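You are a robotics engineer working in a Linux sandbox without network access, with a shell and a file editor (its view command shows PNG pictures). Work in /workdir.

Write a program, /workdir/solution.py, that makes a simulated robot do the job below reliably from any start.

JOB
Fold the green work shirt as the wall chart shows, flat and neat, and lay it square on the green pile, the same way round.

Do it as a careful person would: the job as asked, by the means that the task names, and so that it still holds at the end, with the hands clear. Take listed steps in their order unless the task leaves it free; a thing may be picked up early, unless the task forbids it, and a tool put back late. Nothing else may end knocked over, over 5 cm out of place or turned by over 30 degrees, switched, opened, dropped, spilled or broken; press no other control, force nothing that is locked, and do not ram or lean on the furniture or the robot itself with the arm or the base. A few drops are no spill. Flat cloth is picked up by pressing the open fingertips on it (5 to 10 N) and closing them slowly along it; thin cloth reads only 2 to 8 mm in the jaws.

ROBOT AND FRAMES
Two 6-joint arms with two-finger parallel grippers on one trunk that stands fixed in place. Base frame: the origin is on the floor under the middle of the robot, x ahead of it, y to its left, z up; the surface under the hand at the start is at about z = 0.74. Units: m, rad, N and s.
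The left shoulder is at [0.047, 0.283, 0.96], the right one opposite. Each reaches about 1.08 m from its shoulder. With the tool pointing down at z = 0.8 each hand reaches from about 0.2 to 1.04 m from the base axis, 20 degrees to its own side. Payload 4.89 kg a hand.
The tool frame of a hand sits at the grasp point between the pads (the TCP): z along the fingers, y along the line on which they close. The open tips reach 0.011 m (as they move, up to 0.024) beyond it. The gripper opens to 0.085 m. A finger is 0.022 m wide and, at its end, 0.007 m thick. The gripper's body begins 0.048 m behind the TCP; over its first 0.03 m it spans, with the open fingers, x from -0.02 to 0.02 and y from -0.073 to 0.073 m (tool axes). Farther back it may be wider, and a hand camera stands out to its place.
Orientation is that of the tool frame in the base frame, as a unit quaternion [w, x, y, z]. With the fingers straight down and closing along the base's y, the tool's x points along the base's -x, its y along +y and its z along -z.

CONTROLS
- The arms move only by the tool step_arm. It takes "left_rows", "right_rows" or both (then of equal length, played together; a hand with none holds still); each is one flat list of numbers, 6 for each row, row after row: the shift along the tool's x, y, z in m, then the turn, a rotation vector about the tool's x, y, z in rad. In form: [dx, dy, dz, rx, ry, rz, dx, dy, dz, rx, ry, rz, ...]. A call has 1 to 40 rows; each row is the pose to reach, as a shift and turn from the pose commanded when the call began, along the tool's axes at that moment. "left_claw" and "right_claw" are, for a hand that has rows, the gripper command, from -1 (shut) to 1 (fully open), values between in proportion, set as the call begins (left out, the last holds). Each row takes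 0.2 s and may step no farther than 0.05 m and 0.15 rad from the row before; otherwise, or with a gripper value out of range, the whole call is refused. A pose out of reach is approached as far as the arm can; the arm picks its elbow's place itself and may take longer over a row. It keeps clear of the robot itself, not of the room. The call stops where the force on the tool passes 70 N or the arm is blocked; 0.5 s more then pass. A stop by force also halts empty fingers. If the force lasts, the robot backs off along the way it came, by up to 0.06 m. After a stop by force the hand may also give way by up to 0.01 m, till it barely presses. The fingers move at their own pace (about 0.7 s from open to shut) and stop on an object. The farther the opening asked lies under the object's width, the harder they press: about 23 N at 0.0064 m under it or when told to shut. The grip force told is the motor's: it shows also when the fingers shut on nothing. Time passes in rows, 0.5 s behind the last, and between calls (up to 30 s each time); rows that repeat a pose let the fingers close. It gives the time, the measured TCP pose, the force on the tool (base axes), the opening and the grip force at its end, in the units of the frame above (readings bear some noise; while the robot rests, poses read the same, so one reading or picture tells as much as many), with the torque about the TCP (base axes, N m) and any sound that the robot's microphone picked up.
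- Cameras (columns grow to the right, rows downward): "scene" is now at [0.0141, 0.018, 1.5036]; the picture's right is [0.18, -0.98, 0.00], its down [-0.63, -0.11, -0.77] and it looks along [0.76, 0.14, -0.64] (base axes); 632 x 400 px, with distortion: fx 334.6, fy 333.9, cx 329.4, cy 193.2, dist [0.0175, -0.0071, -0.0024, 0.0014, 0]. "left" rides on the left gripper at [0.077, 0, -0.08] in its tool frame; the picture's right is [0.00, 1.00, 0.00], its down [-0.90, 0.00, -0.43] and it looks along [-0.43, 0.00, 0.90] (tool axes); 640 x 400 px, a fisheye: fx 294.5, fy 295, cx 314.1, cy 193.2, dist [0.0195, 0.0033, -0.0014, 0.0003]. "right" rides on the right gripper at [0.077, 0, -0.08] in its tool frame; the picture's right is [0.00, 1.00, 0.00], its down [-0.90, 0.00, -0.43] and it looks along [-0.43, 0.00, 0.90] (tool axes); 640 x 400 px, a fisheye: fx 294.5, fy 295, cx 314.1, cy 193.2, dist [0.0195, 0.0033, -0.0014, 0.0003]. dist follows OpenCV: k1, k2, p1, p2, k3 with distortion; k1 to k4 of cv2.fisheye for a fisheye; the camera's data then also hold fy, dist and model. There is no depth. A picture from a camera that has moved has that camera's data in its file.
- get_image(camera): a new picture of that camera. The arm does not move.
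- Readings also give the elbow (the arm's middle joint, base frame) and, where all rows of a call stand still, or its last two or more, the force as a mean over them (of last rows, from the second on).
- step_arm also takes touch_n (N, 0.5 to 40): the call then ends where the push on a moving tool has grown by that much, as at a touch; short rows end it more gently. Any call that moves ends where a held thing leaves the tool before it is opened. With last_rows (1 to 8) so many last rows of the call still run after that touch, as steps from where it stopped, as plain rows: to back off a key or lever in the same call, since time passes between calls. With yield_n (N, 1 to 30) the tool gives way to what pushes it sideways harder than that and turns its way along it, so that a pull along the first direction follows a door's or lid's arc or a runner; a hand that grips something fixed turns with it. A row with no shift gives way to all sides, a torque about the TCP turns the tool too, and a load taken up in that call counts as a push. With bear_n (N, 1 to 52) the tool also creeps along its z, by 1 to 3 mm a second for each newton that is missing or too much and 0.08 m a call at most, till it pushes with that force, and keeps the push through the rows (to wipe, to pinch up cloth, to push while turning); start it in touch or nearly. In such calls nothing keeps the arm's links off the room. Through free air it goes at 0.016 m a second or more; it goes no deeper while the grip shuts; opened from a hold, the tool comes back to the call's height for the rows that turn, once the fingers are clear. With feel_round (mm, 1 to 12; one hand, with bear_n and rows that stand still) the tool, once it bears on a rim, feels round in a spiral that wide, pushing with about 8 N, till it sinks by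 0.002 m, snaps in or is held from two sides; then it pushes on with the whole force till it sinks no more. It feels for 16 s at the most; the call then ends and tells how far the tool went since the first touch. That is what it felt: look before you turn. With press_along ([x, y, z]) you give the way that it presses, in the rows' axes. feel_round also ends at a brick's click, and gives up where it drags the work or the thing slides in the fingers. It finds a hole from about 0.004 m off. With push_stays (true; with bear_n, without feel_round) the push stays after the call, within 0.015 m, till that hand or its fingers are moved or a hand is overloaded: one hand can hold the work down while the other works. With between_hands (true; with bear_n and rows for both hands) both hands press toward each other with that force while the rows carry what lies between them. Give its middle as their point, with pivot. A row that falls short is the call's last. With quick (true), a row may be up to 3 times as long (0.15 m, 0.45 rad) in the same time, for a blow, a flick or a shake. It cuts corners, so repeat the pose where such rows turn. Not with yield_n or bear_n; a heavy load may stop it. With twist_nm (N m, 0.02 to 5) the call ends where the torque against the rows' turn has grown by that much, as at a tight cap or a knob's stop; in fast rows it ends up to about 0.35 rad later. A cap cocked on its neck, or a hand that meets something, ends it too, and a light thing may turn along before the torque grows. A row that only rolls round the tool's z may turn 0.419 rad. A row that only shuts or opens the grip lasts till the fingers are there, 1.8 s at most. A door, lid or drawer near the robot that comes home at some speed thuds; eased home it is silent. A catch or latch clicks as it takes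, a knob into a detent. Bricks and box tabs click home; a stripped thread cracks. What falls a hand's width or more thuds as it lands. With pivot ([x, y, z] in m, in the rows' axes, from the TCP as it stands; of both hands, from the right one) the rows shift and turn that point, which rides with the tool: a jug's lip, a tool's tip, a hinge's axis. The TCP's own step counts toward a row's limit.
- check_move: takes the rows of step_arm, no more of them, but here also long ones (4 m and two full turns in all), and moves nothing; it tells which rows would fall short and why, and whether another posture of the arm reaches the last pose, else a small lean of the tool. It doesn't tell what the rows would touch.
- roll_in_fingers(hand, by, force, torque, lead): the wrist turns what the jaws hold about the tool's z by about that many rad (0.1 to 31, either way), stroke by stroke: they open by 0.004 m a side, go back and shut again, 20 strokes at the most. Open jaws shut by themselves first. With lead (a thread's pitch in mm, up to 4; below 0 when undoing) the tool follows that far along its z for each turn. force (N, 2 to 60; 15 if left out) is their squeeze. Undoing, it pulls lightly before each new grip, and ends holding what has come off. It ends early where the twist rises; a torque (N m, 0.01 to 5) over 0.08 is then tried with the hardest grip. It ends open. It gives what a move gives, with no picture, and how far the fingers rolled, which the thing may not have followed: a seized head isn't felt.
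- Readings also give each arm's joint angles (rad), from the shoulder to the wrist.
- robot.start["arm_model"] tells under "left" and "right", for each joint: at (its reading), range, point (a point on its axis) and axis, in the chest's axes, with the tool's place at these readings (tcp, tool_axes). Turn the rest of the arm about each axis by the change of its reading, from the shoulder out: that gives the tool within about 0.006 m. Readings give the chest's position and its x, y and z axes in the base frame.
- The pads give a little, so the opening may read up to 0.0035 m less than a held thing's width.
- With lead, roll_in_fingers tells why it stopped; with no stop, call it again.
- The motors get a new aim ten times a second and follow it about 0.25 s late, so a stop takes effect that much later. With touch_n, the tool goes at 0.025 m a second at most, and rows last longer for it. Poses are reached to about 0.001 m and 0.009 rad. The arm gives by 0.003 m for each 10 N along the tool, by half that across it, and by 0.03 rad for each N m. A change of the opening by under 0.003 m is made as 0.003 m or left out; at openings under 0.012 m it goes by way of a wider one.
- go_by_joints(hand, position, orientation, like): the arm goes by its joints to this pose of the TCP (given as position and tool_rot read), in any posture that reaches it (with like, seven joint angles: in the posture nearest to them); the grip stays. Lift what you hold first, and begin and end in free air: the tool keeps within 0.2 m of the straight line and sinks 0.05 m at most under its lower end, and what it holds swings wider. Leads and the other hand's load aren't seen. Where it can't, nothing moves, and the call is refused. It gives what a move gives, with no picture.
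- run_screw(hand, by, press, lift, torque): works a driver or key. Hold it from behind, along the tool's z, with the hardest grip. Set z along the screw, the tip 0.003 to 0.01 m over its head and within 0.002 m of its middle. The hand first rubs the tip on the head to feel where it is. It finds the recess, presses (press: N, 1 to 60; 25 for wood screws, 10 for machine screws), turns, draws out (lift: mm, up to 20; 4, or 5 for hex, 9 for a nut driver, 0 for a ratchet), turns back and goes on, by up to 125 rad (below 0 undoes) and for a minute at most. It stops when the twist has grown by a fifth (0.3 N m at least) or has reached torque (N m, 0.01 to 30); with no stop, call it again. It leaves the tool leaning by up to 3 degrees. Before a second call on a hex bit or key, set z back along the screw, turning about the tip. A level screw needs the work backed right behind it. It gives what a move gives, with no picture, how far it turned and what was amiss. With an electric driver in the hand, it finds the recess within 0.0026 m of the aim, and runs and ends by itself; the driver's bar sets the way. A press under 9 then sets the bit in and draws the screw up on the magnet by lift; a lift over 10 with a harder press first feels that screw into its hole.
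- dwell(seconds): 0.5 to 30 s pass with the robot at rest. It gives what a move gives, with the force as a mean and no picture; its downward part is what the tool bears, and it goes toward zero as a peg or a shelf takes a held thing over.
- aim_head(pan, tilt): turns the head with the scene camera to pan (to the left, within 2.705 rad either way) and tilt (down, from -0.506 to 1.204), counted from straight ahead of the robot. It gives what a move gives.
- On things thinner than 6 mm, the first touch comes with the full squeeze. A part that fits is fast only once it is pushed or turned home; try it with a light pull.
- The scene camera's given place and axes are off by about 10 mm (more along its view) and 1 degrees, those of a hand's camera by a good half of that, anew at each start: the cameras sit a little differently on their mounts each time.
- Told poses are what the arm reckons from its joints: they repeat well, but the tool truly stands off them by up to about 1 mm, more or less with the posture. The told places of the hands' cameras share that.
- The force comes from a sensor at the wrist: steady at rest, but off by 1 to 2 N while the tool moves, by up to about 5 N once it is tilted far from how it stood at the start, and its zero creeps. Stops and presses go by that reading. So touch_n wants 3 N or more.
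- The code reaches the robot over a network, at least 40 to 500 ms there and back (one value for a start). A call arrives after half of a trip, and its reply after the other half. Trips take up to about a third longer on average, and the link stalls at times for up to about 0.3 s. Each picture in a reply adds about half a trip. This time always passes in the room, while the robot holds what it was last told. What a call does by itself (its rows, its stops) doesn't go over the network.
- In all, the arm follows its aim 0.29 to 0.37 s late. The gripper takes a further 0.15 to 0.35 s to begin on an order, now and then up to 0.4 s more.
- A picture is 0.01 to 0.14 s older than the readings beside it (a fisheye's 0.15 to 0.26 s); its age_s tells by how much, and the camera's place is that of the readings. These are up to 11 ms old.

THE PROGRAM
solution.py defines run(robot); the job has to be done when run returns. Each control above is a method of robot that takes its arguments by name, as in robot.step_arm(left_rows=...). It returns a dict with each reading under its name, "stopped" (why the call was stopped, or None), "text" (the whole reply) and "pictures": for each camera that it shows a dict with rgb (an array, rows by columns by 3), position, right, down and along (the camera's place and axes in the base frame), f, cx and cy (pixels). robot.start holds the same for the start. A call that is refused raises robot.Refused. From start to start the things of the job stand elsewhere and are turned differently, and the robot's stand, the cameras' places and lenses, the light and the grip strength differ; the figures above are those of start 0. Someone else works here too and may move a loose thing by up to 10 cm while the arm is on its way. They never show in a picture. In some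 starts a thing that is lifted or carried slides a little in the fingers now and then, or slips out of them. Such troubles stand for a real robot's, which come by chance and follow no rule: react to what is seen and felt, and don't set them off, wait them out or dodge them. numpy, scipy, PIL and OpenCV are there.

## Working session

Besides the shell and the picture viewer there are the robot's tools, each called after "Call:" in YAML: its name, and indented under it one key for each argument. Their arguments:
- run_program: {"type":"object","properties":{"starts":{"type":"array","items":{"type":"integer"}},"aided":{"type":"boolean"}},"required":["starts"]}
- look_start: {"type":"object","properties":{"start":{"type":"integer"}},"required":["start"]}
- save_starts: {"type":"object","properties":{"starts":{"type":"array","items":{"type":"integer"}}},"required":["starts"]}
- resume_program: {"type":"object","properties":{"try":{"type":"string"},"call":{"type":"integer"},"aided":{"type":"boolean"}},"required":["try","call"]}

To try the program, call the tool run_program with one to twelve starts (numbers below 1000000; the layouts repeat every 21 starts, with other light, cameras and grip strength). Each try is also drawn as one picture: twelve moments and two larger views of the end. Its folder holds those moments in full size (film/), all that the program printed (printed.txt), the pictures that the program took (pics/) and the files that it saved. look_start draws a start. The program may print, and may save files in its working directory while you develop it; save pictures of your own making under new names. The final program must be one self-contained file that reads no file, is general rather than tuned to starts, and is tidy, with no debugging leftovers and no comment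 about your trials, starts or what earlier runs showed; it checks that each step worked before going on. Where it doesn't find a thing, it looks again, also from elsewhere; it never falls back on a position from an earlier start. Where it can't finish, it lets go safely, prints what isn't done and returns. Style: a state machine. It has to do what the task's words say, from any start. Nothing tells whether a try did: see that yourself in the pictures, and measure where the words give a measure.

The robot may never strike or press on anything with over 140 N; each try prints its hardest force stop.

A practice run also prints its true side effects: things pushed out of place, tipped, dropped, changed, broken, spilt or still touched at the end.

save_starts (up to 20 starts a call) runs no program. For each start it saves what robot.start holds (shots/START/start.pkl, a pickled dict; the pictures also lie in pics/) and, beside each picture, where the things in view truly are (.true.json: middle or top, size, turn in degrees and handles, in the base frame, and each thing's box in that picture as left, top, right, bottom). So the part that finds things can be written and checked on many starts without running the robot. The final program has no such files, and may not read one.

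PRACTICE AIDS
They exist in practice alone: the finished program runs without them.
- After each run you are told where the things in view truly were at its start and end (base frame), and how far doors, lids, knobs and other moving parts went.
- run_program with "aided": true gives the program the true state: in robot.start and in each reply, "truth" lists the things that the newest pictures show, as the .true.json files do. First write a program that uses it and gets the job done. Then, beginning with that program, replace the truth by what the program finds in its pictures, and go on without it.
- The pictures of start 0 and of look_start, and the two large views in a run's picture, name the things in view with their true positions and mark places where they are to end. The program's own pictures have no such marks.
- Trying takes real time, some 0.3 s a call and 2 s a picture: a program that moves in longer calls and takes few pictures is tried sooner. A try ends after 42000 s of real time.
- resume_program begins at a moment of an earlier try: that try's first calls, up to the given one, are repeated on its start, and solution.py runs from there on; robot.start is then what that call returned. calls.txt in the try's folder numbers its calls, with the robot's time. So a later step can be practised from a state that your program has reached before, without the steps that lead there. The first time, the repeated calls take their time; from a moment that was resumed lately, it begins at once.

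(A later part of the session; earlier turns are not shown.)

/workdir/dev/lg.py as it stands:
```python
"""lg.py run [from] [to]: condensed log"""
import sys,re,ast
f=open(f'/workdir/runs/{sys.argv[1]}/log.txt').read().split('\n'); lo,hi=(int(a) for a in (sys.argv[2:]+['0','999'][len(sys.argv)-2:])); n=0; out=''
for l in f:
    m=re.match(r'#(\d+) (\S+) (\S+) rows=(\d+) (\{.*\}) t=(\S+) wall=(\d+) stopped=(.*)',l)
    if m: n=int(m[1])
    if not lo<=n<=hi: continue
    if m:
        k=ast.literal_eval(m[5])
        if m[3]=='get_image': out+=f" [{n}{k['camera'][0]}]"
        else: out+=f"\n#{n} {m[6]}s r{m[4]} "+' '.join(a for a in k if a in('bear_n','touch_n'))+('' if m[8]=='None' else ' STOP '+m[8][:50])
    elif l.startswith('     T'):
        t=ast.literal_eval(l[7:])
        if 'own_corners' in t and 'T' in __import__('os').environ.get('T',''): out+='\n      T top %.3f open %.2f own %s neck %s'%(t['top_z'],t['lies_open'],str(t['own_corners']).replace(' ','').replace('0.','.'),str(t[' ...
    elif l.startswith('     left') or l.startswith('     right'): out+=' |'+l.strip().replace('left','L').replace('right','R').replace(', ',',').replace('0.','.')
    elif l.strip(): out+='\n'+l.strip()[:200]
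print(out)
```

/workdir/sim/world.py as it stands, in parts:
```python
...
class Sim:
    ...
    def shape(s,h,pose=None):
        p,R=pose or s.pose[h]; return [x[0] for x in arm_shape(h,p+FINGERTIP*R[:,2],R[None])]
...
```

View /workdir/pics/a.png

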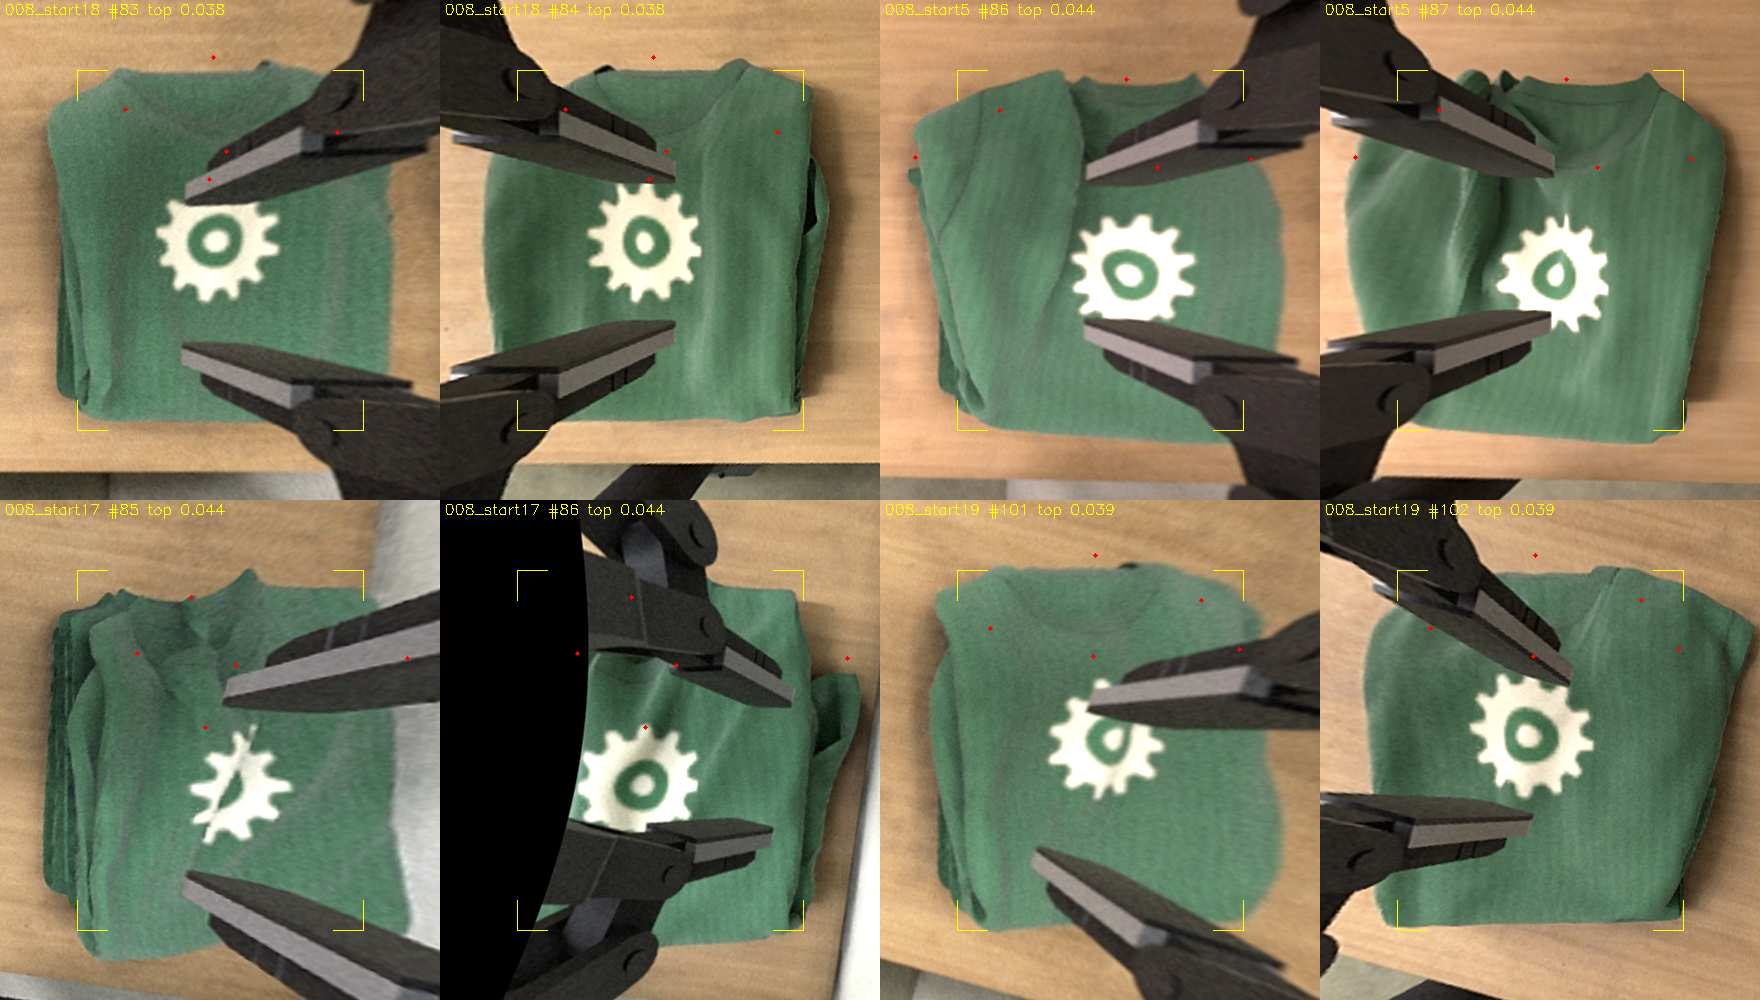

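```bash
cd /workdir/dev && cat hang.py; python fin.py 008_start18,008_start5,008_start17,008_start19 "dict(which=(0,1))" >/dev/null; cp ../pics/a.png ../pics/b.png; python lg.py 008_start18 68 86 | cut -c1-200
```

```text
from stage import *
def hands(run,n):
    cur=0;P={}
    for l in open(f'/workdir/runs/{run}/log.txt'):
        m=re.match(r'#(\d+)',l)
        if m: cur=int(m[1])
        if cur>n: break
        m=re.match(r'     (left|right) (\[.*?\])',l)
        if m: P[m[1]]=np.array(ast.literal_eval(m[2]))
    return P
def upright(R,n,k=900,w=.5,h=.46,gain=1.6):
    v=R.view(n); P=hands(R.run,n); mid=(P['left']+P['right'])/2; e=unit((P['right']-P['left'])*[1,1,0])
    s=(np.arange(int(w*k))/k-w/2); z=.03-np.arange(int(h*k))/k
    pts=(mid+s[None,:,None]*e+z[:,None,None]*vec(0,0,1)).astype('f4'); u,ww=v.pixels(pts)
    im=np.ascontiguousarray(np.clip(cv2.remap(v.picture['rgb'],u,ww,cv2.INTER_CUBIC)*gain,0,255).astype('u1')[...,::-1])
    T=R.T[n]
    for q in T['own_corners']+[T['neck']]: q=np.array(q)-mid; cv2.circle(im,(int((q@e+w/2)*k),int((.03-q[2])*k)),3,(0,0,255),-1)
    for a in(-.143,.143): im[::6,int((a+w/2)*k)]=255
    f=vec(-e[1],e[0],0)
    print(R.run,n,'own (right,fwd,up)',[np.round([(q-mid)@e,(q-mid)@f,q[2]-mid[2]],3).tolist() for q in np.array(T['own_corners']+[T['neck']])])
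    cv2.putText(im,R.run[9:],(4,16),0,.55,(0,255,255),2)
    return im
if __name__=='__main__':
    ims=[]
    for s in sys.argv[2].split(','):
        R=Run(f'{sys.argv[1]}_start{s}'); ns=[n for n in R.pics('turn_over') if 'scene' in R.F[n]]; ims.append(upright(R,ns[-2]))
    sheet(ims,4)

#68 165.6s r11  |L [.5333,.0137,1.1809] F [-.1,.3,-.2] w .0449 |R [.5668,-.3445,1.1782] F [.4,1.0,-.1] w .0455 [69l] [70r] [71s]
===== turn_over 165.6
pinch {'left': ([0.434, 0.047, 0.75], 0.0), 'right': ([0.654, 0.047, 0.75], -3.14)}
#72 170.9s r9  |L [.4336,.0465,.7719] F [.4,.6,3.0] w .0451 |R [.6553,.047,.7708] F [.5,.4,3.5] w .0455
#73 173.0s r1 bear_n |L [.4342,.0465,.7723] F [-.1,1.5,5.6] w .0059 |R [.6547,.0471,.7732] F [-.2,1.6,8.1] w .0035
#74 177.7s r18  |L [.7772,-.2137,1.1631] F [.0,-.2,-1.3] w .0053 |R [.7894,-.4437,1.1688] F [.0,1.3,.2] w .0033 [75s]
#76 182.4s r14  |L [.4427,-.2171,.8264] F [.7,.1,.3] w .0053 |R [.44,-.4449,.8255] F [1.2,.8,.0] w .0033 [77s]
===== check 182.4
#78 187.7s r13  |L [.549,-.0332,1.1824] F [.3,.8,-.2] w .0451 |R [.5997,-.3325,1.1827] F [.0,1.7,-.3] w .0455 [79l] [80r] [81s]
#82 192.9s r8  |L [.5602,-.1479,1.0034] F [.0,-.2,.1] w .0451 |R [.5989,-.4735,1.0032] F [.4,.7,.5] w .0455 [83l] [84r]
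#85 196.7s r6  |L [.5492,-.0331,1.1822] F [-.3,.4,.0] w .0451 |R [.5992,-.3323,1.1821] F [.5,.3,.7] w .0455
===== return_pile 196.7
```

View /workdir/runs/008_start18/film.png

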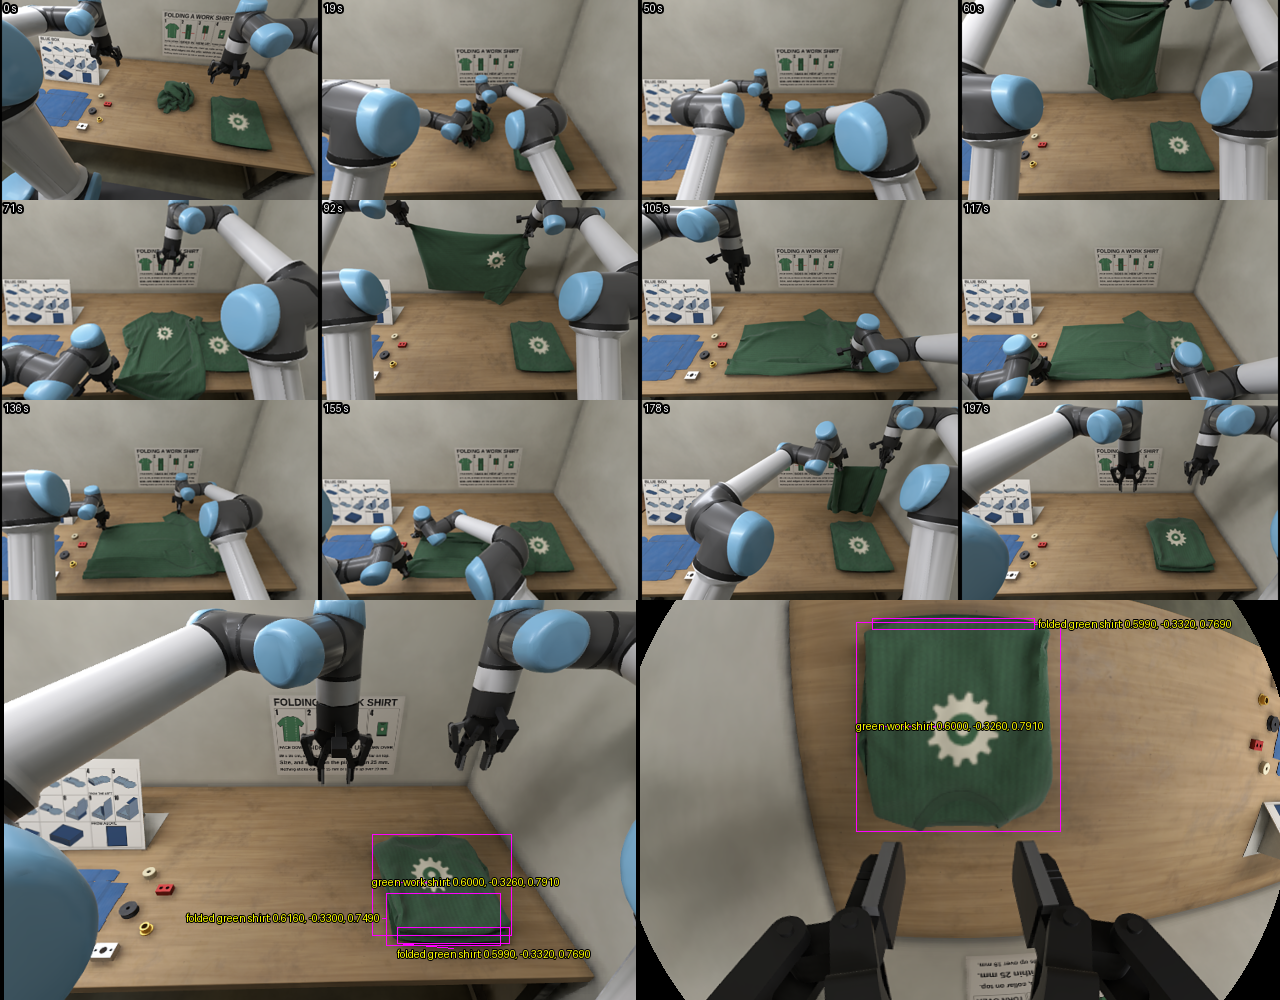

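```bash
cd /workdir/dev && python hang.py 008 18,5,17,19 && python -c "
import cv2,numpy as np
a,b=cv2.imread('/workdir/pics/b.png'),cv2.imread('/workdir/pics/a.png'); b=cv2.resize(b,(a.shape[1],b.shape[0]*a.shape[1]//b.shape[1])); cv2.imwrite('/workdir/pics/a.png',np.vstack([a,b]))"
```

```text
008_start18 75 own (right,fwd,up) [[-0.077, 0.022, -0.331], [0.115, -0.051, -0.334], [-0.008, 0.012, -0.25], [0.01, 0.026, -0.272], [-0.003, 0.055, -0.368]]
008_start5 78 own (right,fwd,up) [[-0.155, -0.027, -0.339], [0.161, -0.027, -0.324], [0.041, 0.004, -0.274], [-0.091, -0.023, -0.331], [0.016, 0.015, -0.368]]
008_start17 77 own (right,fwd,up) [[-0.045, -0.032, -0.33], [0.154, -0.017, -0.323], [0.055, 0.011, -0.286], [0.033, 0.016, -0.227], [-0.003, 0.025, -0.357]]
008_start19 93 own (right,fwd,up) [[-0.093, -0.001, -0.323], [0.137, -0.068, -0.328], [0.101, -0.021, -0.332], [0.001, 0.011, -0.276], [-0.004, 0.04, -0.37]]
```

View /workdir/pics/a.png

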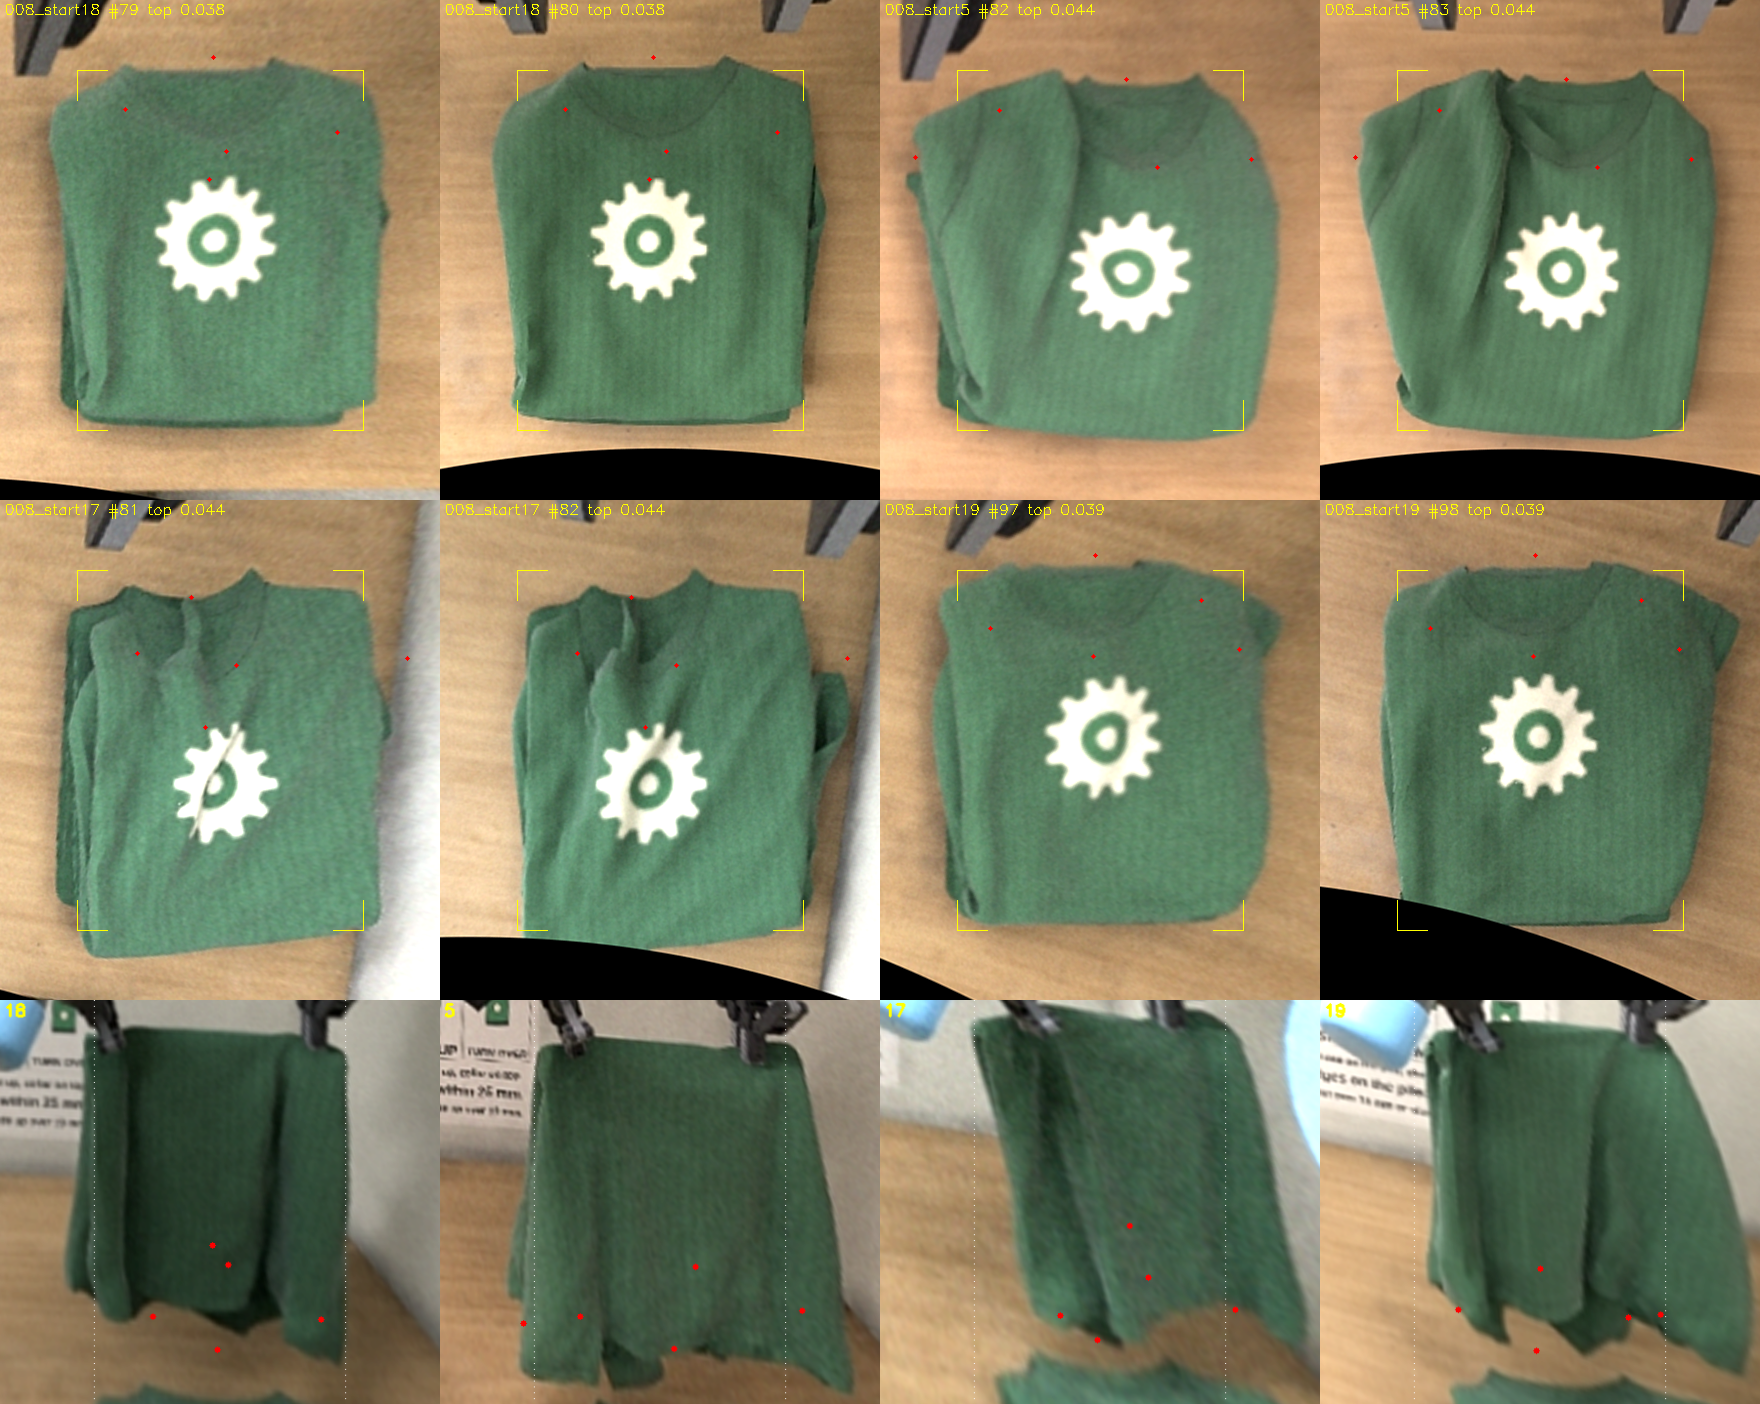

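```bash
cd /workdir/dev && python lg.py 008_start9 28 40 | cut -c1-260; echo; python lg.py 008_start19 72 108 | cut -c1-230; grep "folded green" ../runs/008_start19/log.txt | cut -c1-140; python stage.py 008 measure_packet 19,0 "dict(k=800,hx=.26,hy=.42,cols=2,h=.015,which=1)" && cp ../pics/a.png ../pics/b.png && python stage.py 008 measure_packet 19,0 "dict(k=800,hx=.26,hy=.42,cols=2,h=.015,which=2)" && python -c "
import cv2,numpy as np
a,b=cv2.imread('/workdir/pics/b.png'),cv2.imread('/workdir/pics/a.png'); cv2.imwrite('/workdir/pics/a.png',np.vstack([a,b]))"
```

```text
 [28s]
#29 60.5s r19  |L [.2991,-.033,.9035] F [-.1,-2.3,-.1] w .0031 |R [.3024,-.4878,.903] F [.1,1.2,-.3] w .0037 [30s]
===== take_shoulder 60.5
#31 65.3s r13  |R [.7606,-.2343,1.1828] F [-.3,-.7,.8] w .045 [32r]
pinch {'right': ([0.844, -0.147, 0.743], 3.14)}
#33 68.1s r7  |R [.844,-.1478,.7648] F [-1.0,-.2,3.0] w .0453
#34 71.0s r1 bear_n |R [.8448,-.1478,.7668] F [-.9,-.7,6.9] w .004
===== lay_face_down 71.0
#35 75.2s r16  |L [.8108,-.0123,1.3707] F [.1,.3,-1.0] w .0031 |R [.8132,-.5781,1.3174] F [.7,.4,-.6] w .004 [36s]
#37 78.9s r5 touch_n STOP stopped in row 4 (left hand): the force on the too |L [.8108,.0365,1.3754] F [.1,-1.3,-2.0] w .0031 |R [.8138,-.6272,1.312] F [1.5,1.6,-.8] w .004
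#38 80.4s r5 touch_n STOP stopped in row 3 (right hand): the force on the to |L [.8106,.042,1.3759] F [.3,-2.6,-1.2] w .0031 |R [.8135,-.6324,1.3112] F [.5,3.6,-.2] w .004
stretch 0.6551
#39 82.6s r4  |L [.99,.0128,1.3348] F [-.7,-.9,-1.5] w .0028 |R [1.0254,-.642,1.2802] F [2.0,2.0,-.5] w .004
===== take_tail 82.6


#72 144.5s r9  |L [.4315,-.0555,.7717] F [-.2,.4,2.7] w .0455 |R [.6529,-.039,.7723] F [.8,.4,2.1] w .0444
#73 145.6s r1 bear_n |L [.4314,-.0559,.7705] F [.1,.4,3.6] w .0455 |R [.653,-.039,.7713] F [1.0,.5,3.0] w .0444
#74 147.6s r1 bear_n |L [.4322,-.0552,.7721] F [.5,.9,6.0] w .0048 |R [.6526,-.0386,.7716] F [-.4,1.8,6.8] w .0033
#75 150.4s r9  |L [.4301,.2303,.7818] F [.9,-.8,-1.4] w .0048 |R [.6463,.2237,.7837] F [.4,.2,.0] w .0033 [76s]
===== measure_packet 150.4
#77 155.6s r16  |L [.5517,.1858,1.1803] F [-.4,.2,.1] w .0449 |R [.6179,-.3465,1.1809] F [1.2,.9,-.5] w .0449 [78l] [79r] [80s]
===== fetch_pile 155.6
#81 159.1s r2  |L [.5503,.3483,1.1835] F [-.1,-.5,.4] w .0449
#82 162.6s r13  |R [.7182,-.6739,.76] F [-.3,.3,.6] w .0847
#83 165.6s r10  |R [.6792,-.491,.7617] F [.7,-2.1,1.5] w .0847
#84 167.5s r5  |R [.6857,-.5199,.9231] F [.3,.7,-.7] w .0847
===== measure_packet 167.5
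#85 171.5s r11  |L [.5419,.1777,1.1834] F [.1,-.1,-.1] w .0449 |R [.5948,-.2643,1.1827] F [.6,.7,-1.0] w .0449 [86l] [87r] [88s]
===== turn_over 171.5
pinch {'left': ([0.45, 0.227, 0.75], 0.0), 'right': ([0.634, 0.227, 0.75], -3.14)}
#89 175.6s r9  |L [.4487,.2268,.7711] F [-.9,-.1,2.0] w .0449 |R [.636,.2269,.7717] F [.2,1.0,2.6] w .0449
#90 176.7s r1 bear_n |L [.4485,.2267,.7709] F [-.9,-.1,2.6] w .0449 |R [.636,.2269,.7713] F [-.3,1.2,4.2] w .0449
#91 178.6s r1 bear_n |L [.45,.2264,.7729] F [.9,-.7,8.0] w .0053 |R [.6362,.2267,.7721] F [.5,.4,5.7] w .0033
#92 183.6s r20  |L [.7819,-.1948,1.1609] F [.3,-.7,-3.0] w .0048 |R [.8427,-.3785,1.1649] F [-.8,1.7,-.4] w .0033 [93s]
#94 187.9s r14  |L [.4668,-.2919,.8255] F [1.0,-.2,.3] w .0048 |R [.5074,-.4739,.8229] F [.6,2.7,-.4] w .0033 [95s]
===== check 187.9
#96 192.7s r14  |L [.5895,-.0412,1.1829] F [-.1,-.3,-.1] w .0449 |R [.6373,-.3414,1.1838] F [.3,.5,-.2] w .0449 [97l] [98r] [99s]
#100 196.4s r8  |L [.5751,-.1328,1.0022] F [.0,.0,-.5] w .0449 |R [.6381,-.4821,1.0029] F [-.1,.6,-.1] w .0449 [101l] [102r]
#103 199.5s r6  |L [.5894,-.0411,1.1834] F [-.3,.1,-.3] w .0449 |R [.637,-.3413,1.1839] F [.7,.3,-.4] w .0449
===== return_pile 199.5
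#104 202.6s r6  |L [.5504,.3482,1.183] F [-.3,-.4,.2] w .0449
#105 205.4s r9  |R [.5877,-.1633,.7579] F [.6,.6,.2] w .0847
#106 208.3s r10  |R [.6407,-.3511,.7617] F [-2.2,7.4,1.0] w .0871
#107 209.8s r5  STOP stopped in row 4 (right hand): the held thing left |R [.634,-.3281,.8428] F [.0,.3,.2] w .0847
===== return_pile 209.8
     T {'name': 'folded green shirt', 'centre': [0.685, -0.51, 0.769], 'size': [0.286, 0.372, 0.02], 'yaw': -79.0, 'tilt': 0, 'foot_top_z': 
     T {'name': 'folded green shirt', 'centre': [0.698, -0.497, 0.749], 'size': [0.286, 0.372, 0.02], 'yaw': -81.0, 'tilt': 0, 'foot_top_z':
     T {'name': 'folded green shirt', 'centre': [0.685, -0.51, 0.769], 'size': [0.286, 0.372, 0.02], 'yaw': -79.0, 'tilt': 0, 'foot_top_z': 
     T {'name': 'folded green shirt', 'centre': [0.698, -0.497, 0.749], 'size': [0.286, 0.372, 0.02], 'yaw': -81.0, 'tilt': 0, 'foot_top_z':
     T {'name': 'folded green shirt', 'centre': [0.685, -0.51, 0.769], 'size': [0.286, 0.372, 0.02], 'yaw': -79.0, 'tilt': 0, 'foot_top_z': 
     T {'name': 'folded green shirt', 'centre': [0.639, -0.34, 0.769], 'size': [0.286, 0.372, 0.02], 'yaw': -75.0, 'tilt': 0, 'foot_top_z': 
     T {'name': 'folded green shirt', 'centre': [0.654, -0.339, 0.749], 'size': [0.286, 0.372, 0.02], 'yaw': -77.0, 'tilt': 0, 'foot_top_z':
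19 [78, 79] own [[0.46, -0.005, 0.041], [0.638, -0.053, 0.043], [0.513, 0.022, 0.024], [0.572, 0.007, 0.005]] neck [0.53, -0.112, 0.742]
0 [80, 81] own [[0.511, 0.082, 0.012], [0.68, 0.13, 0.045], [0.528, 0.164, 0.022], [0.598, 0.15, 0.005]] neck [0.562, 0.033, 0.742]
19 [86, 87] own [[0.46, -0.005, 0.041], [0.638, -0.053, 0.043], [0.513, 0.022, 0.024], [0.572, 0.007, 0.005]] neck [0.53, -0.112, 0.742]
0 [88, 89] own [[0.511, 0.082, 0.012], [0.68, 0.13, 0.045], [0.528, 0.164, 0.022], [0.598, 0.15, 0.005]] neck [0.562, 0.033, 0.742]
```

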